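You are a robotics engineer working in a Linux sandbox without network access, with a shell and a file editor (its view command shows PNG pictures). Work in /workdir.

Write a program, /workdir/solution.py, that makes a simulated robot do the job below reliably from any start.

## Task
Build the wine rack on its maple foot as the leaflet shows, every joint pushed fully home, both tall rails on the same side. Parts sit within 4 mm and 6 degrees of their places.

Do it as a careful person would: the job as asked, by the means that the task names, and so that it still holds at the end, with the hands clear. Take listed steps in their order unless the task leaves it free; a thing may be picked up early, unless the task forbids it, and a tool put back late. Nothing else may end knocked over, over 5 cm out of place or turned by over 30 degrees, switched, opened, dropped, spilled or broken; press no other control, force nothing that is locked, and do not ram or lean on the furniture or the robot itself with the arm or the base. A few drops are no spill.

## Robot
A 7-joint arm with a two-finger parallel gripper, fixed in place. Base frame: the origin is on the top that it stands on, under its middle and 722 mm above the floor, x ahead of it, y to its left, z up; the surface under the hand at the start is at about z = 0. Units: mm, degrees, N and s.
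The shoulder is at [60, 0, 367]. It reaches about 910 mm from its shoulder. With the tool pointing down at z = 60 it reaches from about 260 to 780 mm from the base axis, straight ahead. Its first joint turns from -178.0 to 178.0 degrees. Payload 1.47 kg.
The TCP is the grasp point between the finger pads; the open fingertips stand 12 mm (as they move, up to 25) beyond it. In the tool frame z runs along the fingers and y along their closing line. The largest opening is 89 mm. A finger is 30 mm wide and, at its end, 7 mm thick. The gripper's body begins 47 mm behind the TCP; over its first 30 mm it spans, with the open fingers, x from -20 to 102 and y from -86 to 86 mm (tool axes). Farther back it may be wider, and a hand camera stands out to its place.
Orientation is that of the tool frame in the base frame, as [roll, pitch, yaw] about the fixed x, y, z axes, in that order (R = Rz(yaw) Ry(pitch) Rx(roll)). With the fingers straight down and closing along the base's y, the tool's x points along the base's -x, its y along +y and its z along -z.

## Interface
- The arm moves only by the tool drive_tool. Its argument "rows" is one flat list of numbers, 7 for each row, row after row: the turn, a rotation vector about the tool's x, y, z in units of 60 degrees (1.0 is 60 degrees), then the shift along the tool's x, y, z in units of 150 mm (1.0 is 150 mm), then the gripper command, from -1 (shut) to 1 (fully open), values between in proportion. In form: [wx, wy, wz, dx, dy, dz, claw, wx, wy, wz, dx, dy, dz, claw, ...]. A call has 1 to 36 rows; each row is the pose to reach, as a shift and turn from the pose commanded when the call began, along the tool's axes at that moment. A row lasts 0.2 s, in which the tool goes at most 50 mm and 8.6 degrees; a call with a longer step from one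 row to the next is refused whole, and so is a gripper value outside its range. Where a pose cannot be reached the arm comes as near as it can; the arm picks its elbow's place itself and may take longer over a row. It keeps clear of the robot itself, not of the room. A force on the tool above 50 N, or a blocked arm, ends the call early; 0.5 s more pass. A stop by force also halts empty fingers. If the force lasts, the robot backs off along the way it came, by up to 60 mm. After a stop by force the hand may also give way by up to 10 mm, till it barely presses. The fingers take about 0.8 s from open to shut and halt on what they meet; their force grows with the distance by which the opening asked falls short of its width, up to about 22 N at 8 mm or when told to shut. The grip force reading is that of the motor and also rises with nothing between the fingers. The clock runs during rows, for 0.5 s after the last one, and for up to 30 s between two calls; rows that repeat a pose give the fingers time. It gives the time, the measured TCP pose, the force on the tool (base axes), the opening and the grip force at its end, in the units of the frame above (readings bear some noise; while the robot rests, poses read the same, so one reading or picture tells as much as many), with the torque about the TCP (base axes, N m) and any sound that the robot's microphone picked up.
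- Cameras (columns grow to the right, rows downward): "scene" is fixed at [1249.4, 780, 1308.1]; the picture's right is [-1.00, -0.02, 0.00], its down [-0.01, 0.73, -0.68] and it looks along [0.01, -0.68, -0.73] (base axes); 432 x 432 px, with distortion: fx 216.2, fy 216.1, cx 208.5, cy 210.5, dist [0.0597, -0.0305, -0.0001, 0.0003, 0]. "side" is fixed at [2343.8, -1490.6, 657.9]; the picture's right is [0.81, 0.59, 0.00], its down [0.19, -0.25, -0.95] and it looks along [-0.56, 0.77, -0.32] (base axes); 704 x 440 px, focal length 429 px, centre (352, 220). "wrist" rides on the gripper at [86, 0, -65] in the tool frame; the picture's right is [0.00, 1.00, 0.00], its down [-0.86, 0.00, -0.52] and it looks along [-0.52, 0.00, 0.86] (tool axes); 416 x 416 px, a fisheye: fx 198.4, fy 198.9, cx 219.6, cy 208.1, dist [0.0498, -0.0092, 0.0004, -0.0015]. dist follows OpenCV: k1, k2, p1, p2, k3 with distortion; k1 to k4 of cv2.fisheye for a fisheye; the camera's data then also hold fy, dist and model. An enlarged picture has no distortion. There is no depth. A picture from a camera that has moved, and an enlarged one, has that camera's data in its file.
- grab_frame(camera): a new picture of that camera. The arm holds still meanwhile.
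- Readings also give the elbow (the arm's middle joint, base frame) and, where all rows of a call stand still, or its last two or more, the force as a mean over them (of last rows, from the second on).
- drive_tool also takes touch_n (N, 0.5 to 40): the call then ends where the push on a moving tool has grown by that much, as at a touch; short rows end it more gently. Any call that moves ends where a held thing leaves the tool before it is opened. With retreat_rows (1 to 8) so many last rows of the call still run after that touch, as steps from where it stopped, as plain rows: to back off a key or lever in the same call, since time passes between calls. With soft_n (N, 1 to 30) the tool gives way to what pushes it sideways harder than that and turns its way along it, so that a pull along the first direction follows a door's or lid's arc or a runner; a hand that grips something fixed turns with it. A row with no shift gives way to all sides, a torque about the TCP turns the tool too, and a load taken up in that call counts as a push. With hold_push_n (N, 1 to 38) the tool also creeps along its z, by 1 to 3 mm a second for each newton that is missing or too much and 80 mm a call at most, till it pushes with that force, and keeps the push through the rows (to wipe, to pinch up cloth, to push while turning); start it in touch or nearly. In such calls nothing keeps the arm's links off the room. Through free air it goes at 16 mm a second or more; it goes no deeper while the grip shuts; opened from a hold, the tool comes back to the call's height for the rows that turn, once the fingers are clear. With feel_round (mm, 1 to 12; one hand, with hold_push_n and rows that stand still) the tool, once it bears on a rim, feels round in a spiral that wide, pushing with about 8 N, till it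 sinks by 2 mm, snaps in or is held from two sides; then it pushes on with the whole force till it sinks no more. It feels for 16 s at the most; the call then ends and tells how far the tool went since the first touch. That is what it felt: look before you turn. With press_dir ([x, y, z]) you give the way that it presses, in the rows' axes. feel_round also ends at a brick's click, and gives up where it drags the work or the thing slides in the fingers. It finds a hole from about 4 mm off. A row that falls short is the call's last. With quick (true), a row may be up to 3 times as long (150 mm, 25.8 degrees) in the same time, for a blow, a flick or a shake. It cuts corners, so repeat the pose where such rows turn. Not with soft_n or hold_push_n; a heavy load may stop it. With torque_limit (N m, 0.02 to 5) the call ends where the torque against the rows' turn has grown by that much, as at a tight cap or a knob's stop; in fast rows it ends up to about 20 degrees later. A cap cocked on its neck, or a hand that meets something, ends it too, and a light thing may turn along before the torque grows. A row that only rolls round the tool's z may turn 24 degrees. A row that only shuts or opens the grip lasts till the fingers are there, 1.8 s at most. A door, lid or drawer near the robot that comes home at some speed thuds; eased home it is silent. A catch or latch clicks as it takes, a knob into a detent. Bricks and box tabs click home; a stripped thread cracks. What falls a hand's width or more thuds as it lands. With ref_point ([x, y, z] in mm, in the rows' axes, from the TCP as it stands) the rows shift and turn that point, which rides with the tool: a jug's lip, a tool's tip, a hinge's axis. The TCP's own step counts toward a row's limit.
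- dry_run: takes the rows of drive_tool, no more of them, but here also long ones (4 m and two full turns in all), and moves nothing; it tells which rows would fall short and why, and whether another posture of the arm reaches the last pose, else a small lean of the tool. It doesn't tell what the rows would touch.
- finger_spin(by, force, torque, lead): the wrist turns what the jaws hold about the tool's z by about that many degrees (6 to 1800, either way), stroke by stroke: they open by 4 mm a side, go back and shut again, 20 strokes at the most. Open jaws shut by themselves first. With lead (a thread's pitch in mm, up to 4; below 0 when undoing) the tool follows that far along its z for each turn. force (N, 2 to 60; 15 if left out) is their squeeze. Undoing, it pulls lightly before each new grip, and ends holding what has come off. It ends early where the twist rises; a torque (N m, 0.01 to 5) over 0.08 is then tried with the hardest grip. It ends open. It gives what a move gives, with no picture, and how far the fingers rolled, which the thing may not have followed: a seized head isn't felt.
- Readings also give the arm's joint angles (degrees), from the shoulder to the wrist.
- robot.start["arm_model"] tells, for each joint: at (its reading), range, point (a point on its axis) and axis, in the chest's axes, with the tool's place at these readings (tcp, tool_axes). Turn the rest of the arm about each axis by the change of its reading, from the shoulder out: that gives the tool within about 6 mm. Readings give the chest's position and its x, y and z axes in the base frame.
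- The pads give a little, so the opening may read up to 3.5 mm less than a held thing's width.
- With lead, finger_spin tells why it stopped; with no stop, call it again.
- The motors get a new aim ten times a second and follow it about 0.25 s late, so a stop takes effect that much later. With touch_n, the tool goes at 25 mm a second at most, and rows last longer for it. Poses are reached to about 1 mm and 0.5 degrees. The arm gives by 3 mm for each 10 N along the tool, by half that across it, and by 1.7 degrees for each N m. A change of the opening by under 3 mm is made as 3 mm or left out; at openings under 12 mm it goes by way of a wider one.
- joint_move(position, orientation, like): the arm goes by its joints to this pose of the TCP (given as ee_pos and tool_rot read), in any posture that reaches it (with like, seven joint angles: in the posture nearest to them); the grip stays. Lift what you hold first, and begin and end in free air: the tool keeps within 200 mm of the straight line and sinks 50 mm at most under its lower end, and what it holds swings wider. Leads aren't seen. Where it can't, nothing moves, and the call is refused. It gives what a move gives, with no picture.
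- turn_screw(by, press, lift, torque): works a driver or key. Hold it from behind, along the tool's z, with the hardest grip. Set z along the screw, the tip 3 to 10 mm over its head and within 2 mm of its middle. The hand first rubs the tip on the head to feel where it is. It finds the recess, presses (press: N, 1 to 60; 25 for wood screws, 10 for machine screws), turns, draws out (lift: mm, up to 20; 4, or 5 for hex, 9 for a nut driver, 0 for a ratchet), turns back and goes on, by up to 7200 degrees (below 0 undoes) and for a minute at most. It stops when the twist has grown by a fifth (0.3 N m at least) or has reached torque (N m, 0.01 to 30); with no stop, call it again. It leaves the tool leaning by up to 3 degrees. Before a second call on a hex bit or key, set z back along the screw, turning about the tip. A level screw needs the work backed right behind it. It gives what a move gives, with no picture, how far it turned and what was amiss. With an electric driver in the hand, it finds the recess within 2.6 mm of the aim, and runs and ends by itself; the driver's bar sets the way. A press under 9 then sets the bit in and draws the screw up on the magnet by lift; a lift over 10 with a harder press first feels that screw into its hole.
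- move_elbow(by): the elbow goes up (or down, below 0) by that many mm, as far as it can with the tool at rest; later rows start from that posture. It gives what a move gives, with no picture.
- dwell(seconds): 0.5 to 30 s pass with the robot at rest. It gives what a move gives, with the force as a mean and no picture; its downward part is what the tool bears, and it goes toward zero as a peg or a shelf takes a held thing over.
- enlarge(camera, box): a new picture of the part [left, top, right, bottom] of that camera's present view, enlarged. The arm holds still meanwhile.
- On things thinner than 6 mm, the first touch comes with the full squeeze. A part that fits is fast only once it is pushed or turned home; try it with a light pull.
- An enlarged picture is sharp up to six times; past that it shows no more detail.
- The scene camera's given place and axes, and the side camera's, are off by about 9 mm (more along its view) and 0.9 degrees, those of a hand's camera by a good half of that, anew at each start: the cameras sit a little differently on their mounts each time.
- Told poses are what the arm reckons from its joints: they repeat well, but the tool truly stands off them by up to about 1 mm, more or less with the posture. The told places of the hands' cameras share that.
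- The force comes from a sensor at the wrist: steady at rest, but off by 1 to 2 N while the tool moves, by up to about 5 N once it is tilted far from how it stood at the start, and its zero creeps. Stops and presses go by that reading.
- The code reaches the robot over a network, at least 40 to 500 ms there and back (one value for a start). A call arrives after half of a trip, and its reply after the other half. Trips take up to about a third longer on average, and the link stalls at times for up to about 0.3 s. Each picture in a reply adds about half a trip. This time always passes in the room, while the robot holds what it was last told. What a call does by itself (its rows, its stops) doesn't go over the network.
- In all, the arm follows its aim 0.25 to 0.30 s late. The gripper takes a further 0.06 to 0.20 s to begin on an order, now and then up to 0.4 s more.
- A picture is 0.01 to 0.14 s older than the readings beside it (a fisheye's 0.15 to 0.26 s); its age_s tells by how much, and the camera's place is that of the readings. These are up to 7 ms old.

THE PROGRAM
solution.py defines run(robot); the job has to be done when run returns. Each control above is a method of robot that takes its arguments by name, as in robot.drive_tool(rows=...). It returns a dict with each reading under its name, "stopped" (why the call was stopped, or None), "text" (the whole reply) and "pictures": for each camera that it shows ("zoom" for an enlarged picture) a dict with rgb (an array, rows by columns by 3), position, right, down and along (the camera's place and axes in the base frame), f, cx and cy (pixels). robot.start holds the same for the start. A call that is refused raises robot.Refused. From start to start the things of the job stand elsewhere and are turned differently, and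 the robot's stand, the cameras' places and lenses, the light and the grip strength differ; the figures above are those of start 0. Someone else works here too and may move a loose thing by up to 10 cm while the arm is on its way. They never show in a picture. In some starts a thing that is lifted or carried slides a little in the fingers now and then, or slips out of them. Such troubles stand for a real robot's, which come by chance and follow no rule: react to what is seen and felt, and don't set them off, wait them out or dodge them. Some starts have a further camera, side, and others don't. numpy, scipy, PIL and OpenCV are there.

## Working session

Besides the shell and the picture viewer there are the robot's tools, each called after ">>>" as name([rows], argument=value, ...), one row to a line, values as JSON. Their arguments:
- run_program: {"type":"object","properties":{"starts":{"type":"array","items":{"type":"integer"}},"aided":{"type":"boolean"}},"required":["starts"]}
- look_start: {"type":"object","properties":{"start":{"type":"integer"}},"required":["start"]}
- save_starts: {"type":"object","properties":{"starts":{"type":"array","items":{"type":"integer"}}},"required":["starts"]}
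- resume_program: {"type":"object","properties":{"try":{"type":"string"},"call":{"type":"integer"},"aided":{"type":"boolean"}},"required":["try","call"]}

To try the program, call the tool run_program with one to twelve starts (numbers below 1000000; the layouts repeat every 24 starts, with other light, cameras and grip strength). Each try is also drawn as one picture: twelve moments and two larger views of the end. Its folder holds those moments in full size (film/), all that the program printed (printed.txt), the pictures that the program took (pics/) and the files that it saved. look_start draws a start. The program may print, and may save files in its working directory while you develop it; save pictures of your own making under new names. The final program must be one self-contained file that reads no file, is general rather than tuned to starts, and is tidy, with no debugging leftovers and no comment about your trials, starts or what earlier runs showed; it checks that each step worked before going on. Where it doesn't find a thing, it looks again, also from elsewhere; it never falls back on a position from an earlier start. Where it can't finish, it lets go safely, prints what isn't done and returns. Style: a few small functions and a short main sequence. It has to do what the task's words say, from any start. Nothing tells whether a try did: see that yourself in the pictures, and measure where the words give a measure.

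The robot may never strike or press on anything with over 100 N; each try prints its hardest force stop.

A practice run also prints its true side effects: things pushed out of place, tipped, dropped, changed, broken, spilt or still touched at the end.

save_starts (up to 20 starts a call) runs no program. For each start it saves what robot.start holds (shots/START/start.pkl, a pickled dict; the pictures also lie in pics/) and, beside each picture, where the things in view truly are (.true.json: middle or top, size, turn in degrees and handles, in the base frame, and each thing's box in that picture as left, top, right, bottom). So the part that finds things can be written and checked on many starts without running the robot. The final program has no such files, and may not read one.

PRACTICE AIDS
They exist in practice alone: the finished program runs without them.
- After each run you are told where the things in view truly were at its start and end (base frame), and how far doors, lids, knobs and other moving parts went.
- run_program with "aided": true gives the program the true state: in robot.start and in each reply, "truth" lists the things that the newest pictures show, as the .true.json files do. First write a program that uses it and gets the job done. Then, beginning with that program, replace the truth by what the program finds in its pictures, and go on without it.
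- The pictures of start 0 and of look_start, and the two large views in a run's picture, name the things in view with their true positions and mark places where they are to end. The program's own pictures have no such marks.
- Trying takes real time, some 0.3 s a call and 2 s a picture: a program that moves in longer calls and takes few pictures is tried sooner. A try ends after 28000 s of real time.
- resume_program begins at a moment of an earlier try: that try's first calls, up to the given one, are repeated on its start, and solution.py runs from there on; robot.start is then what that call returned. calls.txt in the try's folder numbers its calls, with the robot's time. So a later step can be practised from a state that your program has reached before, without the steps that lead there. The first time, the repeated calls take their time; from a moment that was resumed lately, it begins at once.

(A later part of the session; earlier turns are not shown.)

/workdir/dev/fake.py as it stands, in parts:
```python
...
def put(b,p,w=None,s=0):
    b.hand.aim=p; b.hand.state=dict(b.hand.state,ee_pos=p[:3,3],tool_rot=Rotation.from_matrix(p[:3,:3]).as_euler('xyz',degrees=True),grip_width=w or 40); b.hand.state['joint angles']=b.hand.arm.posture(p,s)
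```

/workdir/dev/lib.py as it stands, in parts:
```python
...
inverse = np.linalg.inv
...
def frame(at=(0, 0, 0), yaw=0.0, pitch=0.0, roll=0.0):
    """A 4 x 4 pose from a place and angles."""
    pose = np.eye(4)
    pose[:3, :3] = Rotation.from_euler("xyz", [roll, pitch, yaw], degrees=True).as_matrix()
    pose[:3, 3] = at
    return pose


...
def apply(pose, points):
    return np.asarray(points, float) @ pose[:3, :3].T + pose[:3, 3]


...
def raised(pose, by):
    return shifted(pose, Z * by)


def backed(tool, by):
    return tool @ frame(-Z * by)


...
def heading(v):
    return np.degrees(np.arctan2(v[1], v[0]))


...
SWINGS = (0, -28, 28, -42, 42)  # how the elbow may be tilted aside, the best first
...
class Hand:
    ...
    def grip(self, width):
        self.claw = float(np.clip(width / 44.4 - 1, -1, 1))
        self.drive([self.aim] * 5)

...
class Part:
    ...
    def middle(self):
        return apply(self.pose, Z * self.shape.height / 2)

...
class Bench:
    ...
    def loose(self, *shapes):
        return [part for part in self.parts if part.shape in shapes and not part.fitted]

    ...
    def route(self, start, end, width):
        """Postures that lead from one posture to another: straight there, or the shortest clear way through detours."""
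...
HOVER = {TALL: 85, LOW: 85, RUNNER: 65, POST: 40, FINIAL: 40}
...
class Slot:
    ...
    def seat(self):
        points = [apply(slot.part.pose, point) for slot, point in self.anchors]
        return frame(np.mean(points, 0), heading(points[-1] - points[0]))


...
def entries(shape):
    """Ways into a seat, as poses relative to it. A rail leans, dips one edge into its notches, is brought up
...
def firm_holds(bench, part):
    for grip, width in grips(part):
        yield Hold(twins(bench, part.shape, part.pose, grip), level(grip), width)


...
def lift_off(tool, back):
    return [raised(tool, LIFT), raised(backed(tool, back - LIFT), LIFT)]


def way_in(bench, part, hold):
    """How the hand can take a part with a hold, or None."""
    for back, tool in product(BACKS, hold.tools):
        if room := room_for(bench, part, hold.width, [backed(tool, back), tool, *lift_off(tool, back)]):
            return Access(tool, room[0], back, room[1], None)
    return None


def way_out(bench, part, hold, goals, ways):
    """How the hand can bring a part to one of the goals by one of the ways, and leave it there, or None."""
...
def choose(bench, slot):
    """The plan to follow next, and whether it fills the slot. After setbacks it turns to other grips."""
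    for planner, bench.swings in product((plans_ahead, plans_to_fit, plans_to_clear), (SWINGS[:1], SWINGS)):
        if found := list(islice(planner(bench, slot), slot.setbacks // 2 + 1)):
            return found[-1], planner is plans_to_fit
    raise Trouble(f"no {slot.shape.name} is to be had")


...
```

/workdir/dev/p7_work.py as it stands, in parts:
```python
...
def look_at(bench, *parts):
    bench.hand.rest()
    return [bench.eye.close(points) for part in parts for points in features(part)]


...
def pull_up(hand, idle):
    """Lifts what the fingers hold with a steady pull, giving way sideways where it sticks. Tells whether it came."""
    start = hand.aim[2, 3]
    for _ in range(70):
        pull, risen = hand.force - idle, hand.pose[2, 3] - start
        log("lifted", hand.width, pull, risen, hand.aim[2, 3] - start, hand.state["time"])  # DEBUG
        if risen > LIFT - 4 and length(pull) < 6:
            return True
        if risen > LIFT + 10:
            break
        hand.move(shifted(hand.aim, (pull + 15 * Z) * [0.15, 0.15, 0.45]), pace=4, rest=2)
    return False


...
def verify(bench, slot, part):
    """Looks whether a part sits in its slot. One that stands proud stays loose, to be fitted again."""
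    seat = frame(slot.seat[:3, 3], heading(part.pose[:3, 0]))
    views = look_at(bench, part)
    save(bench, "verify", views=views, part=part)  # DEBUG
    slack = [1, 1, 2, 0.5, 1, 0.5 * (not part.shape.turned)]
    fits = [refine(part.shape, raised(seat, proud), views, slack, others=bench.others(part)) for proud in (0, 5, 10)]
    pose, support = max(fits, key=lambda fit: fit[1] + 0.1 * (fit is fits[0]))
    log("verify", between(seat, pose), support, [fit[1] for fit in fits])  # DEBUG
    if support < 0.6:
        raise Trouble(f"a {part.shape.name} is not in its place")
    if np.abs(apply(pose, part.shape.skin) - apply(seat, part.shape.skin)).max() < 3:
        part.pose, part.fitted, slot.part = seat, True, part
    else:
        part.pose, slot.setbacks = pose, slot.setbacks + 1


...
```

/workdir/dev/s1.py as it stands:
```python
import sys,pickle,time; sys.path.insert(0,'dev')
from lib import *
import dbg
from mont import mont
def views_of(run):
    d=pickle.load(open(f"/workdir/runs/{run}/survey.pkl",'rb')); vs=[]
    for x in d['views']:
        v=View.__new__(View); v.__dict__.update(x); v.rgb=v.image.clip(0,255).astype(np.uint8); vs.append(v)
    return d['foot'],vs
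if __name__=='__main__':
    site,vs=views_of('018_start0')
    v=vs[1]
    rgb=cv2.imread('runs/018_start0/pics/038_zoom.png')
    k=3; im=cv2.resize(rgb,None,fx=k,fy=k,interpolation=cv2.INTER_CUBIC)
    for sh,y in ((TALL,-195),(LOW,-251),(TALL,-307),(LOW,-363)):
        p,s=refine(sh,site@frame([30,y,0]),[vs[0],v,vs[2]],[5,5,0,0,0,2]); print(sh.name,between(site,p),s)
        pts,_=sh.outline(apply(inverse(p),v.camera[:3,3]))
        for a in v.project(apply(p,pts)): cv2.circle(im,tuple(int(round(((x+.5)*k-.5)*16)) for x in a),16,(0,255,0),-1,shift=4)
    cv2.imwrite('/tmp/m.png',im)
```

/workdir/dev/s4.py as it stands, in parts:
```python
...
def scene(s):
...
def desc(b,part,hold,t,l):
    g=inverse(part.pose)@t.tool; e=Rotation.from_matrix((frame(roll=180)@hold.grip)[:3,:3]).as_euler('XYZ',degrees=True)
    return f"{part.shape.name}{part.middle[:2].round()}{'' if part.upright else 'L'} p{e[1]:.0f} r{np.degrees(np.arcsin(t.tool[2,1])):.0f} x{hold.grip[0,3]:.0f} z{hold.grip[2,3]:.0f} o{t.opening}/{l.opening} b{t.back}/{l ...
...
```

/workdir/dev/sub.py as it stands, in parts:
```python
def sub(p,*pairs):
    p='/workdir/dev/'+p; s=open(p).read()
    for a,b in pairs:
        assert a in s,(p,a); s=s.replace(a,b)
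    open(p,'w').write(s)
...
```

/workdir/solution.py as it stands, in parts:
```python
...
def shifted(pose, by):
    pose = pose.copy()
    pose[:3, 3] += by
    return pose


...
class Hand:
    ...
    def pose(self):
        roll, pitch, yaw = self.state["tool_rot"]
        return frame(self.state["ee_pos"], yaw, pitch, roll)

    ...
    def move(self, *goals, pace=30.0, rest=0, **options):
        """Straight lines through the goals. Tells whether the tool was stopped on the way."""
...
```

```bash
cd /workdir/dev; cat sub.py; cat mk.sh; cat lg.sh; cat e11.py; ps aux | grep s4 | head -3; tail -12 /tmp/s4.txt
```

```text
def sub(p,*pairs):
    p='/workdir/dev/'+p; s=open(p).read()
    for a,b in pairs:
        assert a in s,(p,a); s=s.replace(a,b)
    open(p,'w').write(s)
def cut(p,a,b,new):
    p='/workdir/dev/'+p; s=open(p).read(); i=s.index(a); j=s.index(b,i) if b else len(s)
    open(p,'w').write(s[:i]+new+s[j:])
#!/bin/bash
# usage: mk.sh extra.py  -> solution.py = library + extra
cd /workdir; cat dev/p[0-9]_*.py > dev/lib.py; cat dev/lib.py "$@" > solution.py
#!/bin/bash
# compact log view: lg.sh run [n]
grep -v '^seen\|^unfold\|^sight\|^held\|^pushed\|^gripped\|^at grip\|^above\|^corr\|^lifted' /workdir/runs/$1/log.txt | sed 's/  */ /g; s/\[ /[/g; s/ \]/]/g; s/stopped in row/row/; s/-0\. /0 /g; s/0\. /0 /g; s/-\?0\.\]/0]/g' | cut -c1-${3:-120} | tail -${2:-20}
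def run(robot):
    b, more = load(robot, "/workdir/runs/044_start13/0434.6_fit.pkl"); h = b.hand
    try: advance(b, next(s for s in b.slots if not s.part))
    except Trouble as t: print(t)
    L = open("log.txt").read().split("\n"); print("\n".join(l for i, l in enumerate(L) if i % 5 == 0 or not l.startswith("lifted")))
agent     8843  0.0  0.0   7696  3188 ?        S    09:19   0:00 timeout 1500 python -W ignore s4.py 5 1 2 3 4 6 7 8 9 10 11 12 13 14 15 16 17 18 19 20 21 22 23 0
19 89s
   PARK low rail[ 375. -703.] p40 r0 x-47 z53 o28/28 b55/55 sw 0/0 legs1 -> [  30. -279.   24.] 14.5s
   PARK low rail[ 375. -619.] p0 r0 x42 z50 o28/28 b55/55 sw 0/0 legs3 -> [ 30. 337.  24.] 14.2s
   PARK low rail[375.  -3.] p0 r0 x42 z50 o28/28 b55/55 sw 0/0 legs3 -> [  30. -279.   24.] 10.7s
   PARK low rail[ 375. -619.] p0 r0 x42 z50 o28/28 b55/55 sw 0/0 legs3 -> [ 30. 337.  24.] 16.2s
   NONE low rail [(array([375.,  -3.,  36.]), np.True_)]
20 38s
   PARK finial[183. -11.]L p65 r0 x-20 z15 o49/49 b55/55 sw -42/0 legs2 -> [120. 253.  12.] 5.2s
   finial[ 465. -137.]L p60 r-0 x-19 z29 o40/40 b55/55 sw 0/0 legs2 1.3s
21 31s
   PARK finial[ 160. -110.]L p60 r0 x-20 z13 o49/49 b55/55 sw 0/0 legs2 -> [120. 253.  12.] 2.6s
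   finial[ 465. -137.]L p60 r-0 x-19 z29 o40/40 b55/55 sw 0/0 legs2 2.4s
```

```bash
cd /workdir/dev; cat s4.py; python - <<'E'
from sub import *
sub('p7_work.py',("        hand.move(shifted(hand.aim, (pull + 15 * Z) * [0.15, 0.15, 0.45]), pace=4, rest=2)\n",
"        step = np.minimum((pull + 15 * Z) * [0.15, 0.15, 0.45], [4, 4, hand.pose[2, 3] + 10 - hand.aim[2, 3]])\n        hand.move(shifted(hand.aim, step), pace=4, rest=2)\n"))
E
./mk.sh e6.py 2>/dev/null || ./mk.sh dev/e6.py; tail -12 ../solution.py
```

```text
from fake import *
import sys
SH={'tall':TALL,'low':LOW,'runner':RUNNER,'post':POST,'finial':FINIAL}
def scene(s):
    c,yaw,R=dbg.board(s); site=frame([*(c+R@[-30,0]),12],yaw); b=fake(s,site); b.parts=[b.foot]
    for t in dbg.truth(s):
        sh=next((v for k,v in SH.items() if k in t['name'].split()),None)
        if sh is None: continue
        at=np.array(t['centre'])-Z*sh.height/2
        if sh is FINIAL and t['centre'][2]==12: pose=lying(sh,at*[1,1,0],t['yaw'])
        else: pose=frame(at,t['yaw']+(90 if sh is RUNNER else 0))
        b.parts.append(Part(sh,pose))
    while missing(b,FINIAL): b.parts.append(Part(FINIAL,site@frame([100,250,0])))
    b.slots=leaflet(b.foot)
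    return b
def desc(b,part,hold,t,l):
    g=inverse(part.pose)@t.tool; e=Rotation.from_matrix((frame(roll=180)@hold.grip)[:3,:3]).as_euler('XYZ',degrees=True)
    return f"{part.shape.name}{part.middle[:2].round()}{'' if part.upright else 'L'} p{e[1]:.0f} r{np.degrees(np.arcsin(t.tool[2,1])):.0f} x{hold.grip[0,3]:.0f} z{hold.grip[2,3]:.0f} o{t.opening}/{l.opening} b{t.back}/{l.back} sw {t.swing}/{l.swing}"
def play(b,out):
    for _ in range(24):
        slot=next((s for s in b.slots if not s.part),None)
        if not slot: return
        t0=time.time()
        try: p,fit=choose(b,slot)
        except Trouble: p=None
        if not p or len(b.parked)>3: out.append(f"NONE {slot.shape.name} {[(q.middle.round(),q.upright) for q in b.loose(slot.shape)]}"); return
        part,hold,t,l=p; d=desc(b,*p); dt=time.time()-t0
        put(b,lift_off(t.tool,t.back)[1],hold.width,t.swing); b.held,b.in_hand=part,inverse(hold.grip); g=raised(l.tool,HOVER[part.shape]); r=b.route(b.hand.joints,b.hand.arm.posture(g,l.swing),hold.width); b.held=None
        d+=f' legs{len(r)}' if r else ' NOROUTE'
        part.pose=l.tool@inverse(hold.grip); put(b,backed(l.tool,l.back),l.opening,l.swing)
        if fit: part.fitted=True; slot.part=part
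        else: b.parked.append(part.middle); d='PARK '+d+f' -> {apply(inverse(b.site),part.middle).round()}'
        if not fit or dt>8 or not r or 'L p' in d or t.swing or l.swing or VERB: out.append(d+f' {dt:.1f}s')
VERB=len(sys.argv)<4
def one(s):
    b=scene(s); t=time.time(); out=[]; play(b,out)
    return '\n   '.join([f'{s} {time.time()-t:.0f}s']+out)
if __name__=='__main__':
    from multiprocessing import Pool
    with Pool(2) as P:
        for r in P.imap(one,map(int,sys.argv[1:])): print(r,flush=True)
    vars(b).update(d["bench"]); b.swings = SWINGS; b.eye.mount, b.eye.place, b.hand.aim, b.hand.claw, b.hand.arm.shelf = d["mount"], d["place"], d["aim"], d["claw"], d["shelf"]  # DEBUG
    b.eye.fixtures = moved_boxes(b.site, [BOARD] + HOLDERS); b.fixtures = STAND + [TABLE] + moved_boxes(b.site, [BOARD] + HOLDERS + BEHIND_BOARD)  # DEBUG
    return b, d["more"]  # DEBUG
def run(robot):
    bench = Bench(robot)
    try:
        bench.set_site(find_foot(bench)); unfold(bench); calibrate(bench)
        bench.slots = leaflet(bench.foot)
        build(bench)
    except Trouble as trouble:
        print("Not done:", trouble, bench.hand.state["time"], bench.hand.state["stopped"])
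    print("open:", [slot.shape.name for slot in bench.slots if not slot.part])
```

>>> look_start(start=19)

```text
time: 0.0
ee_pos: [455.9, -80.2, 302.4]
tool_rot: [-180.0, 0.0, -180.0]
ft_force: [0.0, 0.0, 0.0]
moment: [0.0, 0.0, 0.0]
grip_width: 88.9
finger_force: 0.1
joint angles: [-100.1, -54.1, 70.4, 128.6, 50.6, 81.2, 128.0]
elbow: [149.0, 215.0, 553.0]
chest position: [-0.0, 0.0, 367.0]
chest axes: [[1.0, -0.0004, 0.0], [0.0004, 1.0, 0.0], [0.0, 0.0, 1.0]]
pictures: runs/058_start19/pics/000_scene.png, runs/058_start19/pics/000_wrist.png, runs/058_start19/pics/000_side.png
```

View /workdir/runs/058_start19/pics/000_scene.png

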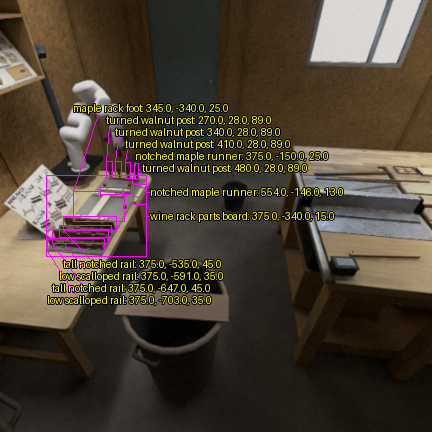

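```bash
cd /workdir/dev; export OMP_NUM_THREADS=1 OPENBLAS_NUM_THREADS=1; cat fake.py; cat > t24.py <<'E'
from s4 import *
b=scene(int(sys.argv[1]))
for p in b.parts: print(p.shape.name, apply(inverse(b.site),p.middle).round(), round(heading(p.pose[:3,0])), p.middle.round())
E
python -W ignore t24.py 19
```

```text
from s1 import *
import lib
lib.log=lambda *a: print(*[round(x, 2) if isinstance(x, float) else x for x in a])
class FakeRobot:
    def __init__(s,n): s.start=pickle.load(open(f'/workdir/shots/{n%24}/start.pkl','rb'))
    def dwell(s,**k): return s.start
    def grab_frame(s,**k): return s.start
def fake(n,site):
    b=Bench(FakeRobot(n)); b.set_site(site); put(b,next(p for p in b.viewpoints(apply(site,[100,100,0]),340) if b.hand.arm.posture(p) is not None)); return b
def put(b,p,w=None,s=0):
    b.hand.aim=p; b.hand.state=dict(b.hand.state,ee_pos=p[:3,3],tool_rot=Rotation.from_matrix(p[:3,:3]).as_euler('xyz',degrees=True),grip_width=w or 40); b.hand.state['joint angles']=b.hand.arm.posture(p,s)
foot [ 0.  0. 13.] 0 [ 345. -340.   25.]
tall rail [  30. -195.   33.] 180 [ 375. -535.   45.]
low rail [  30. -251.   23.] 180 [ 375. -591.   35.]
runner [ 30. 190.  13.] 180 [ 375. -150.   25.]
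tall rail [  30. -307.   33.] 180 [ 375. -647.   45.]
low rail [  30. -363.   23.] 180 [ 375. -703.   35.]
runner [209. 194.   1.] -92 [ 554. -146.   13.]
post [135. 368.  77.] 90 [480.  28.  89.]
finial [165.  17.  15.] -134 [ 510. -323.   27.]
post [ 65. 368.  77.] 90 [410.  28.  89.]
finial [-79. 254.  15.] 87 [266. -86.  27.]
post [ -5. 368.  77.] 90 [340.  28.  89.]
finial [105. 276.  15.] 40 [450. -64.  27.]
post [-75. 368.  77.] 90 [270.  28.  89.]
finial [114. 226.  15.] 180 [ 459. -114.   27.]
```

```bash
cd /workdir/dev; export OMP_NUM_THREADS=1 OPENBLAS_NUM_THREADS=1; tail -8 /tmp/s4.txt; cat > t25.py <<'E'
from s4 import *
import s4
b=scene(int(sys.argv[1])); N=int(sys.argv[2])
for slot in b.slots[:N]:
    p,fit=choose(b,slot); part,hold,t,l=p; print(desc(b,*p),fit)
    part.pose=l.tool@inverse(hold.grip); put(b,backed(l.tool,l.back),l.opening,l.swing); part.fitted=True; slot.part=part
slot=b.slots[N]
for b.swings in (SWINGS[:1],SWINGS):
  for part in b.loose(slot.shape):
    k=0
    for hold in firm_holds(b,part):
        t=way_in(b,part,hold); l=t and way_out(b,part,hold,[slot.seat],entries(slot.shape))
        if t and k<6:
            k+=1
            if not l: print('in ok, out no', hold.grip[:3,3].round()); continue
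            laden=copy(b); laden.held,laden.in_hand=part,inverse(hold.grip); P=b.hand.arm.posture
            near,lifted=(P(p,t.swing) for p in (backed(t.tool,t.back),lift_off(t.tool,t.back)[1])); hover=P(raised(l.tool,HOVER[part.shape]),l.swing)
            print(desc(b,part,hold,t,l), b.route(b.hand.joints,near,t.opening) is not None, laden.route(lifted,hover,hold.width) is not None, lifted.round(), hover.round())
E
python -W ignore t25.py 19 9
```

```text
22 39s
   finial[ 216. -102.] p15 r0 x1 z31 o40/40 b55/55 sw -42/-28 legs2 12.0s
23 22s
   PARK finial[ 189. -173.]L p70 r0 x-19 z15 o43/49 b35/55 sw 0/0 legs2 -> [  30. -237.   12.] 1.9s
   finial[ 375. -577.]L p80 r-0 x-17 z23 o40/30 b55/55 sw 0/0 legs2 1.2s
0 28s
   PARK finial[ 156. -116.]L p60 r0 x-20 z17 o49/49 b55/55 sw 0/0 legs2 -> [120. 253.  12.] 1.8s
   finial[ 465. -137.]L p60 r-0 x-19 z29 o40/40 b55/55 sw 0/0 legs2 1.0s
tall rail[ 375. -535.] p0 r0 x0 z55 o28/28 b55/55 sw 0/0 True
low rail[ 375. -591.] p0 r0 x0 z44 o28/28 b55/55 sw 0/0 True
post[480.  28.] p0 r0 x0 z140 o26/26 b55/55 sw 0/0 True
post[410.  28.] p0 r0 x0 z140 o26/26 b35/55 sw 0/0 True
post[340.  28.] p-15 r0 x-1 z143 o26/26 b35/55 sw 0/0 True
post[270.  28.] p-45 r0 x7 z143 o26/26 b55/55 sw 0/0 True
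runner[ 554. -146.] p0 r0 x0 z38 o40/40 b55/55 sw 0/0 True
runner[ 375. -150.] p15 r0 x-24 z32 o40/40 b55/55 sw 0/0 True
tall rail[ 375. -647.] p-15 r0 x-1 z58 o28/28 b55/55 sw 0/0 True
in ok, out no [-4.  0. 39.]
in ok, out no [-46.   0.  39.]
in ok, out no [-4.  0. 47.]
in ok, out no [-46.   0.  47.]
in ok, out no [-1.  0. 38.]
in ok, out no [-1.  0. 46.]
in ok, out no [-4.  0. 39.]
in ok, out no [-46.   0.  39.]
in ok, out no [-4.  0. 47.]
in ok, out no [-46.   0.  47.]
in ok, out no [-1.  0. 38.]
in ok, out no [-1.  0. 46.]
```

```bash
cd /workdir/dev; export OMP_NUM_THREADS=1 OPENBLAS_NUM_THREADS=1; python - <<'E'
from sub import *
sub('p7_work.py',("""    seat = frame(slot.seat[:3, 3], heading(part.pose[:3, 0]))
    views = look_at(bench, part)
""","""    seat, views = slot.seat, look_at(bench, part)
"""))
sub('s4.py',("if fit: part.fitted=True; slot.part=part","if fit: part.fitted=True; slot.part=part; part.pose=slot.seat"))
E
./mk.sh dev/e6.py; timeout 500 python -W ignore s4.py 19 8 1 12 | cut -c1-150
```

```text
19 37s
   finial[266. -86.] p-10 r0 x-0 z30 o40/40 b55/55 sw 0/-42 legs3 10.5s
8 60s
   PARK tall rail[ 375. -697.] p32 r0 x-45 z73 o22/28 b55/55 sw 0/0 legs1 -> [  30. -223.   33.] 20.7s
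   finial[203. -99.] p-20 r0 x-1 z31 o40/30 b55/55 sw -28/-28 legs2 6.7s
1 44s
   finial[247. 153.] p-20 r0 x-1 z31 o30/30 b55/55 sw 0/-28 legs2 19.5s
12 41s
   finial[216. -51.] p-20 r0 x-1 z31 o40/30 b55/55 sw -42/-28 legs2 6.4s
```

>>> run_program(starts=[1,13,8,19,12,7])

```text
start 1: the program ran to its end; ended at 695 s after 361 calls; force stops 0; side effects: wr post0 on the floor; picture: runs/059_start1/film.png
truly, at the start (base frame, mm): tall notched rail middle [679.0, -148.0, 45.0], turned -135.0 degrees; low scalloped rail middle [755.0, -185.0, 35.0], turned -135.0 degrees; notched maple runner middle [587.0, 159.0, 25.0], turned -143.0 degrees; tall notched rail middle [758.0, -228.0, 45.0], turned -135.0 degrees; low scalloped rail middle [798.0, -267.0, 35.0], turned -135.0 degrees; notched maple runner middle [365.0, 99.0, 25.0], turned 125.0 degrees; turned walnut post middle [355.0, 324.0, 89.0], turned 135.0 degrees; red finial middle [440.0, 287.0, 27.0], turned 121.0 degrees; turned walnut post middle [305.0, 274.0, 89.0], turned 135.0 degrees; red finial middle [247.0, 153.0, 27.0], turned 56.0 degrees; turned walnut post middle [256.0, 225.0, 89.0], turned 135.0 degrees; red finial middle [300.0, 180.0, 27.0], turned 135.0 degrees; turned walnut post middle [206.0, 175.0, 89.0], turned 135.0 degrees; red finial middle [274.0, 105.0, 27.0], turned 53.0 degrees; maple rack foot middle [520.0, -32.0, 25.0], turned 135.0 degrees; wine rack parts board middle [541.0, -11.0, 15.0], turned 135.0 degrees
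truly, at the end (base frame, mm): tall notched rail middle [562.0, 12.0, 45.0], turned 135.0 degrees; low scalloped rail middle [477.0, -73.0, 35.0], turned -45.0 degrees; notched maple runner middle [587.0, 158.0, 25.0], turned -143.0 degrees; tall notched rail middle [758.0, -228.0, 45.0], turned -135.0 degrees; low scalloped rail middle [798.0, -267.0, 35.0], turned -135.0 degrees; notched maple runner middle [365.0, 99.0, 25.0], turned 125.0 degrees; turned walnut post middle [714.0, 548.0, -711.0], turned -59.0 degrees; red finial middle [450.0, 279.0, 27.0], turned 121.0 degrees; turned walnut post middle [676.0, -57.0, 97.0], turned 90.0 degrees; red finial middle [247.0, 153.0, 27.0], turned 56.0 degrees; turned walnut post middle [493.0, 127.0, 97.0], turned 105.0 degrees; red finial middle [300.0, 180.0, 27.0], turned 135.0 degrees; turned walnut post middle [545.0, -188.0, 97.0], turned 75.0 degrees; red finial middle [274.0, 105.0, 27.0], turned 53.0 degrees; maple rack foot middle [519.0, -31.0, 25.0], turned 135.0 degrees; wine rack parts board middle [541.0, -11.0, 15.0], turned 135.0 degrees
Trying again: the arm was stopped on its way
Trying again: a post is not in the fingers
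Trying again: no post is to be had
Trying again: no post is to be had
Trying again: no post is to be had
Trying again: no post is to be had
Trying again: no post is to be had
Trying again: no post is to be had
Trying again: no post is to be had
Trying again: no post is to be had
open: ['post', 'runner', 'runner', 'tall rail', 'low rail', 'finial', 'finial', 'finial', 'finial']

start 13: the program ran to its end; ended at 1037 s after 740 calls; force stops 0; side effects: none; picture: runs/059_start13/film.png
truly, at the start (base frame, mm): tall notched rail middle [375.0, -585.0, 45.0], turned 180.0 degrees; low scalloped rail middle [375.0, -641.0, 35.0], turned 180.0 degrees; notched maple runner middle [375.0, -200.0, 25.0], turned 90.0 degrees; tall notched rail middle [375.0, -697.0, 45.0], turned 180.0 degrees; low scalloped rail middle [389.0, -767.0, 37.0], turned -9.0 degrees; notched maple runner middle [375.0, -143.0, 25.0], turned 90.0 degrees; turned walnut post middle [480.0, -22.0, 89.0], turned 90.0 degrees; red finial middle [295.0, -100.0, 27.0], turned 92.0 degrees; turned walnut post middle [410.0, -22.0, 89.0], turned 90.0 degrees; red finial middle [383.0, -65.0, 27.0], turned -59.0 degrees; turned walnut post middle [340.0, -22.0, 89.0], turned 90.0 degrees; red finial middle [185.0, 20.0, 12.0], turned -91.0 degrees; turned walnut post middle [270.0, -22.0, 89.0], turned 90.0 degrees; red finial middle [492.0, -252.0, 27.0], turned 5.0 degrees
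truly, at the end (base frame, mm): tall notched rail middle [404.0, -389.0, 45.0], turned 90.0 degrees; low scalloped rail middle [284.0, -389.0, 35.0], turned 90.0 degrees; notched maple runner middle [343.0, -519.0, 146.0], turned 90.0 degrees; tall notched rail middle [404.0, -390.0, 166.0], turned -90.0 degrees; low scalloped rail middle [284.0, -389.0, 156.0], turned 90.0 degrees; notched maple runner middle [345.0, -259.0, 146.0], turned 90.0 degrees; turned walnut post middle [436.0, -520.0, 97.0], turned 8.0 degrees; turned walnut post middle [438.0, -260.0, 97.0], turned 60.0 degrees; red finial middle [438.0, -260.0, 174.0], turned 1.0 degrees; turned walnut post middle [250.0, -519.0, 97.0], turned 13.0 degrees; red finial middle [466.0, -136.0, 27.0], turned 150.0 degrees; turned walnut post middle [252.0, -258.0, 97.0], turned 31.0 degrees; red finial middle [436.0, -520.0, 174.0], turned 6.0 degrees; maple rack foot middle [344.0, -389.0, 25.0], turned 90.0 degrees; wine rack parts board middle [375.0, -390.0, 15.0], turned 90.0 degrees
Trying again: a tall rail is not in the fingers
Trying again: a finial does not go in
Trying again: no finial is to be had
Trying again: no finial is to be had
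Trying again: no finial is to be had
Trying again: no finial is to be had
Trying again: no finial is to be had
Trying again: no finial is to be had
Trying again: no finial is to be had
Trying again: no finial is to be had
open: ['finial']

start 8: the program ran to its end; ended at 663 s after 466 calls; force stops 0; side effects: none; picture: runs/059_start8/film.png
truly, at the start (base frame, mm): tall notched rail middle [375.0, -585.0, 45.0], turned 180.0 degrees; low scalloped rail middle [372.0, -670.0, 35.0], turned 0.0 degrees; notched maple runner middle [375.0, -200.0, 25.0], turned 90.0 degrees; tall notched rail middle [375.0, -697.0, 45.0], turned 180.0 degrees; low scalloped rail middle [375.0, -753.0, 35.0], turned -180.0 degrees; notched maple runner middle [446.0, -95.0, 25.0], turned -85.0 degrees; turned walnut post middle [480.0, -22.0, 89.0], turned 90.0 degrees; red finial middle [261.0, -97.0, 27.0], turned 147.0 degrees; turned walnut post middle [410.0, -22.0, 89.0], turned 90.0 degrees; red finial middle [515.0, -259.0, 27.0], turned -152.0 degrees; turned walnut post middle [340.0, -22.0, 89.0], turned 90.0 degrees; turned walnut post middle [270.0, -22.0, 89.0], turned 90.0 degrees; red finial middle [203.0, -99.0, 15.0], turned 104.0 degrees; wine rack leaflet middle [17.0, -475.0, 133.0], turned 90.0 degrees; maple rack foot middle [345.0, -390.0, 25.0], turned 90.0 degrees
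truly, at the end (base frame, mm): tall notched rail middle [406.0, -389.0, 45.0], turned 90.0 degrees; low scalloped rail middle [285.0, -389.0, 35.0], turned -90.0 degrees; notched maple runner middle [346.0, -520.0, 146.0], turned 90.0 degrees; tall notched rail middle [406.0, -389.0, 166.0], turned 90.0 degrees; low scalloped rail middle [286.0, -390.0, 156.0], turned -90.0 degrees; notched maple runner middle [346.0, -260.0, 146.0], turned -90.0 degrees; turned walnut post middle [439.0, -520.0, 97.0], turned 31.0 degrees; red finial middle [439.0, -259.0, 174.0], turned 162.0 degrees; turned walnut post middle [439.0, -259.0, 97.0], turned 60.0 degrees; red finial middle [439.0, -519.0, 174.0], turned -136.0 degrees; turned walnut post middle [253.0, -520.0, 97.0], turned 15.0 degrees; red finial middle [253.0, -260.0, 174.0], turned -15.0 degrees; turned walnut post middle [253.0, -260.0, 97.0], turned 30.0 degrees; maple rack foot middle [346.0, -389.0, 25.0], turned 90.0 degrees; wine rack parts board middle [375.0, -390.0, 15.0], turned 90.0 degrees; wine rack leaflet middle [17.0, -475.0, 133.0], turned 90.0 degrees
open: []

start 19: the program ran to its end; ended at 656 s after 408 calls; force stops 0; side effects: none; picture: runs/059_start19/film.png
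truly, at the start (base frame, mm): tall notched rail middle [375.0, -535.0, 45.0], turned 180.0 degrees; low scalloped rail middle [375.0, -591.0, 35.0], turned 180.0 degrees; notched maple runner middle [375.0, -150.0, 25.0], turned 90.0 degrees; tall notched rail middle [375.0, -647.0, 45.0], turned 180.0 degrees; low scalloped rail middle [375.0, -703.0, 35.0], turned 180.0 degrees; notched maple runner middle [554.0, -146.0, 13.0], turned 178.0 degrees; turned walnut post middle [480.0, 28.0, 89.0], turned 90.0 degrees; red finial middle [510.0, -323.0, 27.0], turned -134.0 degrees; turned walnut post middle [410.0, 28.0, 89.0], turned 90.0 degrees; red finial middle [266.0, -86.0, 27.0], turned 87.0 degrees; turned walnut post middle [340.0, 28.0, 89.0], turned 90.0 degrees; red finial middle [450.0, -64.0, 27.0], turned 40.0 degrees; turned walnut post middle [270.0, 28.0, 89.0], turned 90.0 degrees; red finial middle [459.0, -114.0, 27.0], turned 180.0 degrees; wine rack parts board middle [375.0, -340.0, 15.0], turned 90.0 degrees; maple rack foot middle [345.0, -340.0, 25.0], turned 90.0 degrees
truly, at the end (base frame, mm): tall notched rail middle [405.0, -339.0, 45.0], turned 90.0 degrees; low scalloped rail middle [285.0, -339.0, 35.0], turned 90.0 degrees; notched maple runner middle [375.0, -150.0, 25.0], turned 90.0 degrees; tall notched rail middle [375.0, -647.0, 45.0], turned 180.0 degrees; low scalloped rail middle [375.0, -703.0, 35.0], turned 180.0 degrees; notched maple runner middle [554.0, -146.0, 13.0], turned 178.0 degrees; turned walnut post middle [438.0, -469.0, 97.0], turned 45.0 degrees; red finial middle [510.0, -323.0, 27.0], turned -134.0 degrees; turned walnut post middle [438.0, -209.0, 97.0], turned 60.0 degrees; red finial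 middle [266.0, -86.0, 27.0], turned 87.0 degrees; turned walnut post middle [252.0, -468.0, 97.0], turned 15.0 degrees; red finial middle [450.0, -64.0, 27.0], turned 40.0 degrees; turned walnut post middle [252.0, -208.0, 97.0], turned 30.0 degrees; red finial middle [459.0, -114.0, 27.0], turned 180.0 degrees; wine rack parts board middle [375.0, -340.0, 15.0], turned 90.0 degrees; maple rack foot middle [345.0, -339.0, 25.0], turned 90.0 degrees
Trying again: a runner is not where it was
Trying again: a runner is not where it was
Trying again: a runner is not where it was
Trying again: a runner is not where it was
Trying again: a runner is not where it was
Trying again: a runner is not where it was
Trying again: a runner is not where it was
Trying again: a runner is not where it was
open: ['runner', 'runner', 'tall rail', 'low rail', 'finial', 'finial', 'finial', 'finial']

start 12: the program ran to its end; ended at 698 s after 441 calls; force stops 0; side effects: none; picture: runs/059_start12/film.png
truly, at the start (base frame, mm): tall notched rail middle [375.0, -535.0, 45.0], turned 180.0 degrees; low scalloped rail middle [375.0, -591.0, 35.0], turned 180.0 degrees; notched maple runner middle [375.0, -150.0, 25.0], turned 90.0 degrees; tall notched rail middle [375.0, -647.0, 45.0], turned 180.0 degrees; low scalloped rail middle [375.0, -703.0, 35.0], turned 180.0 degrees; notched maple runner middle [375.0, -93.0, 25.0], turned 90.0 degrees; turned walnut post middle [480.0, 28.0, 89.0], turned 90.0 degrees; red finial middle [236.0, -111.0, 27.0], turned -15.0 degrees; turned walnut post middle [410.0, 28.0, 89.0], turned 90.0 degrees; red finial middle [216.0, -51.0, 27.0], turned -80.0 degrees; turned walnut post middle [340.0, 28.0, 89.0],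 turned 90.0 degrees; red finial middle [317.0, -17.0, 27.0], turned -134.0 degrees; turned walnut post middle [270.0, 28.0, 89.0], turned 90.0 degrees; red finial middle [260.0, -47.0, 27.0], turned -175.0 degrees; maple rack foot middle [345.0, -340.0, 25.0], turned 90.0 degrees; wine rack parts board middle [375.0, -340.0, 15.0], turned 90.0 degrees
truly, at the end (base frame, mm): tall notched rail middle [406.0, -339.0, 45.0], turned 90.0 degrees; low scalloped rail middle [286.0, -339.0, 35.0], turned 90.0 degrees; notched maple runner middle [347.0, -470.0, 146.0], turned 90.0 degrees; tall notched rail middle [406.0, -339.0, 166.0], turned 90.0 degrees; low scalloped rail middle [379.0, -662.0, 27.0], turned -170.0 degrees; notched maple runner middle [346.0, -209.0, 146.0], turned 90.0 degrees; turned walnut post middle [439.0, -469.0, 97.0], turned 45.0 degrees; red finial middle [236.0, -111.0, 27.0], turned -15.0 degrees; turned walnut post middle [438.0, -209.0, 97.0], turned 60.0 degrees; red finial middle [216.0, -51.0, 27.0], turned -80.0 degrees; turned walnut post middle [253.0, -470.0, 97.0], turned 15.0 degrees; red finial middle [317.0, -17.0, 27.0], turned -134.0 degrees; turned walnut post middle [252.0, -209.0, 97.0], turned 30.0 degrees; red finial middle [260.0, -47.0, 27.0], turned -175.0 degrees; maple rack foot middle [346.0, -339.0, 25.0], turned 90.0 degrees; wine rack parts board middle [375.0, -340.0, 15.0], turned 90.0 degrees
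Trying again: the arm was stopped on its way
Trying again: a low rail is not in the fingers
Trying again: no low rail is to be had
Trying again: no low rail is to be had
Trying again: no low rail is to be had
Trying again: no low rail is to be had
Trying again: no low rail is to be had
Trying again: no low rail is to be had
open: ['low rail', 'finial', 'finial', 'finial', 'finial']

start 7: the program ran to its end; ended at 648 s after 463 calls; force stops 0; side effects: none; picture: runs/059_start7/film.png
truly, at the start (base frame, mm): tall notched rail middle [679.0, -148.0, 45.0], turned -135.0 degrees; low scalloped rail middle [718.0, -188.0, 35.0], turned -135.0 degrees; notched maple runner middle [407.0, 124.0, 25.0], turned 135.0 degrees; tall notched rail middle [758.0, -228.0, 45.0], turned -135.0 degrees; low scalloped rail middle [798.0, -267.0, 35.0], turned -135.0 degrees; notched maple runner middle [366.0, 164.0, 25.0], turned 135.0 degrees; turned walnut post middle [355.0, 324.0, 89.0], turned 135.0 degrees; red finial middle [541.0, 153.0, 27.0], turned -122.0 degrees; turned walnut post middle [305.0, 274.0, 89.0], turned 135.0 degrees; red finial middle [305.0, -21.0, 15.0], turned 134.0 degrees; turned walnut post middle [256.0, 225.0, 89.0], turned 135.0 degrees; red finial middle [385.0, 292.0, 27.0], turned -176.0 degrees; turned walnut post middle [206.0, 175.0, 89.0], turned 135.0 degrees; red finial middle [255.0, 58.0, 27.0], turned -164.0 degrees
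truly, at the end (base frame, mm): tall notched rail middle [561.0, 11.0, 45.0], turned 135.0 degrees; low scalloped rail middle [476.0, -73.0, 35.0], turned 135.0 degrees; notched maple runner middle [611.0, -124.0, 146.0], turned 135.0 degrees; tall notched rail middle [562.0, 11.0, 166.0], turned -45.0 degrees; low scalloped rail middle [477.0, -74.0, 156.0], turned -45.0 degrees; notched maple runner middle [428.0, 61.0, 146.0], turned 135.0 degrees; turned walnut post middle [677.0, -58.0, 97.0], turned 90.0 degrees; red finial middle [677.0, -58.0, 174.0], turned -110.0 degrees; turned walnut post middle [494.0, 126.0, 97.0], turned 105.0 degrees; turned walnut post middle [545.0, -189.0, 97.0], turned 76.0 degrees; turned walnut post middle [362.0, -4.0, 97.0], turned 90.0 degrees; red finial middle [362.0, -4.0, 174.0], turned -165.0 degrees; maple rack foot middle [519.0, -31.0, 25.0], turned 135.0 degrees; wine rack parts board middle [541.0, -11.0, 15.0], turned 135.0 degrees; wine rack leaflet middle [278.0, -240.0, 133.0], turned 133.0 degrees
open: []
```

```bash
cd /workdir; grep -n "TROUBLE" -B7 runs/059_start1/log.txt | head -24 | cut -c1-260; grep -n "joint_move" runs/059_start1/calls.txt | tail -70 | head -3 | cut -c1-200; echo; grep -n "TROUBLE" -B7 runs/059_start12/log.txt | head -12 | cut -c1-260; echo; grep -n "TROUBLE" -B9 runs/059_start13/log.txt | head -34 | cut -c1-220
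```

```text
48-inspect post [-0.49 -0.69  0.3   0.    0.    0.  ] 0.93
49-gripped 10.1 27.8 [ 0.2 -0.1  0. ]
50-lifted 10.1 [ 0.2 -0.1  0. ] -0.4 0.0 194.4
51-lifted 10.1 [ 0.2 -0.1 -0.2] 6.7 6.75 196.0
52-lifted 10.1 [ 0.   0.  -0.5] 13.1 13.41 197.6
53-lifted 10.1 [-0.3 -0.1 -0.5] 19.8 19.94 199.2
54-posture [-5.33 36.21 -0.   87.23  0.01 56.56 -5.33] [ 29.9  16.   -2.1 116.3  -1.   48.2   1.2] 146.53
55:TROUBLE the arm was stopped on its way 202.3 the held thing left the tool; the commanded pose is now the measured one
56:TROUBLE a post is not in the fingers 204.0 None
--
97-lifted 10.1 [0.1 0.  0.1] 13.81 13.5 344.1
98-lifted 10.1 [ 0.2  0.  -0.3] 20.31 20.3 345.8
99-in hand [ 0.49 -0.14  0.13 -0.17 -0.04  0.  ] 0.93 [ 0.44 -0.16 -0.39 -0.16 -0.59  0.  ] 0.93 10.1
100-support foot [ 1.11 -0.4  -0.67  0.    0.05  0.17] 0.98
101-down 1.23 [ 0.16 -0.18 -1.51 -0.09  0.24 -0.  ] [-0.6  0.2  0.8] 10.1 stopped in row 1: 
102-pushed 1.43 [ 0.1 -0.3  0.1]
103-verify [-0.63  0.09  1.2  -0.07  0.11  0.  ] 0.91 [0.9132947976878613, 0.6705202312138728, 0.6666666666666666]
104:TROUBLE no post is to be had 365.9 None
--
106-seen runner [180.62  87.3    0.     0.     0.    82.12] [585.9  157.65  12.  ] 0.9
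107-seen tall rail [  31.04 -306.24    0.      0.      0.      0.06] [ 757.01 -227.02   12.  ] 0.89
108-seen low rail [  31.38 -362.2     0.      0.      0.      0.12] [ 796.68 -266.49   12.  ] 0.85
109-seen finial [ -6.4  305.05   0.     0.     0.   -44.79] [299.77 180.41  12.  ] 0.99
110-seen finial [-63.8  323.04   0.     0.     0.   -44.79] [246.36 152.74  12.  ] 0.98
61:61 119.9 s joint_move
78:78 143.6 s joint_move
89:89 161.1 s joint_move

134-inspect low rail [ 0.53 -0.21 -0.42  0.    0.12 -0.1 ] 0.91
135-gripped 12.0 28.1 [1.1 2.2 2.6]
136-lifted 12.0 [1.1 2.2 2.6] 1.29 0.0 440.5
137-lifted 12.0 [-0.2  2.2 -2.6] 6.99 7.92 441.9
138-lifted 12.0 [-0.3  0.2 -0.8] 13.09 13.5 443.4
139-lifted 12.0 [-0.1  0.  -1.2] 19.99 19.89 444.9
140-posture [ -60.99   32.92    0.33   59.1    17.59   97.62 -153.66] [ -72.9   71.3    4.5   44.7   29.5   68.9 -109.5] 285.17
141:TROUBLE the arm was stopped on its way 448.4 the held thing left the tool; the commanded pose is now the measured one
142:TROUBLE a low rail is not in the fingers 450.2 None
143-seen finial [-109.36  228.73    0.      0.      0.      0.1 ] [ 235.82 -111.12   12.  ] 0.99
144-seen finial [-28.27 322.8    0.     0.     0.     0.1 ] [317.07 -17.19  12.  ] 0.98
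145-seen finial [-129.45  288.61    0.      0.      0.      0.1 ] [215.83 -51.21  12.  ] 0.94

20-seen finial [-143.05  408.78   -0.07 -126.14    2.86  125.79] [202.86  19.54  11.93] 0.66
21-===== tall rail [ 374.09 -584.94   45.3 ] True [  0.    0.  -55.1   0.   -0.    0. ] 28 55 0 28 55 0 66.5
22-inspect tall rail [ 0.85 -0.04  0.02  0.   -0.03  0.09] 0.92
23-gripped 11.9 27.8 [-0.5  0.2 -0.1]
24-lifted 11.9 [-0.5  0.2 -0.1] -0.12 0.0 97.2
25-lifted 11.9 [-0.2  0.1 -1.5] 6.38 6.71 98.7
26-lifted 11.9 [-0.3  0.2 -2. ] 12.38 12.78 100.1
27-lifted 11.9 [-0.4  0.  -2.1] 17.98 18.63 101.5
28-lifted 11.9 [-0.2  0.3 -1.7] 23.98 24.44 103.0
29:TROUBLE a tall rail is not in the fingers 104.5 stopped in row 4: the held thing left the tool; the commanded pose is now the measured one
--
234-in hand [-0.71  0.39  0.64  0.01  0.   -0.  ] 0.8 [-1.47  0.37  0.47  0.01  0.98  0.  ] 0.82 23.4
235-support runner [ 0.22 -0.12  0.01 -0.    0.    0.08] 0.95
236-down 3.33 [-0.53  0.15 -3.29 -0.08 -0.   -0.  ] [0.7 0.2 0.3] 23.4 stopped in row 1: 
237-in hand [-0.31  0.2   0.15  0.    0.    0.  ] 0.86 [-0.43  0.19  0.06 -0.    0.29  0.  ] 0.85 23.4
238-support runner [-1.2   0.26 -0.14 -0.    0.   -0.31] 0.82
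239-down 12.12 [ -1.73  -0.31 -12.    -0.47  -0.     0.03] [-0.3  0.1 -0.1] 23.4 stopped in row 1: 
240-in hand [-0.    0.09 -0.31 -0.    0.   -0.  ] 0.87 [-0.2   0.11 -0.5  -0.   -0.26  0.  ] 0.88 23.4
241-support runner [-0.16 -0.21  0.54 -0.    0.01 -0.09] 0.86
242-down 12.27 [ -2.66   0.75 -11.99   0.31  -0.1   -0.06] [ 0.  -0.1  0.7] 23.4 stopped in row 1: 
243:TROUBLE a finial does not go in 674.5 None
--
261------ finial [193.57  20.07  11.43] False [-19.22  -0.   -23.24   0.    60.    -0.  ] 40 55 0 40 55 0 763.5
262-inspect finial [ 0.27  0.47  0.47  2.46 -0.61 -0.  ] 0.86
263-gripped 23.1 28.1 [ 0.1  0.2 -0.4]
264-lifted 23.1 [ 0.1  0.2 -0.4] -0.04 0.0 775.8
265-lifted 23.1 [-0.2  0.3 -0.8] 6.56 6.57 777.3
266-lifted 23.1 [ 0.1  0.5 -0.6] 13.16 12.96 778.7
267-lifted 23.1 [ 0.   0.3 -0.5] 19.46 19.44 780.2
268-REFUSED 2 [  4.   1.   1. 159.   4.  45.   2.] [  3.  53.  -1.  92. -35.  87. 157.]
269-set down [ 3.9  -0.21 -2.97  0.21 -0.1   0.05] [-0.1  0.9  0.7]
270:TROUBLE no finial is to be had 826.2 None
271:TROUBLE no finial is to be had 856.6 None
272:TROUBLE no finial is to be had 887.7 None
```

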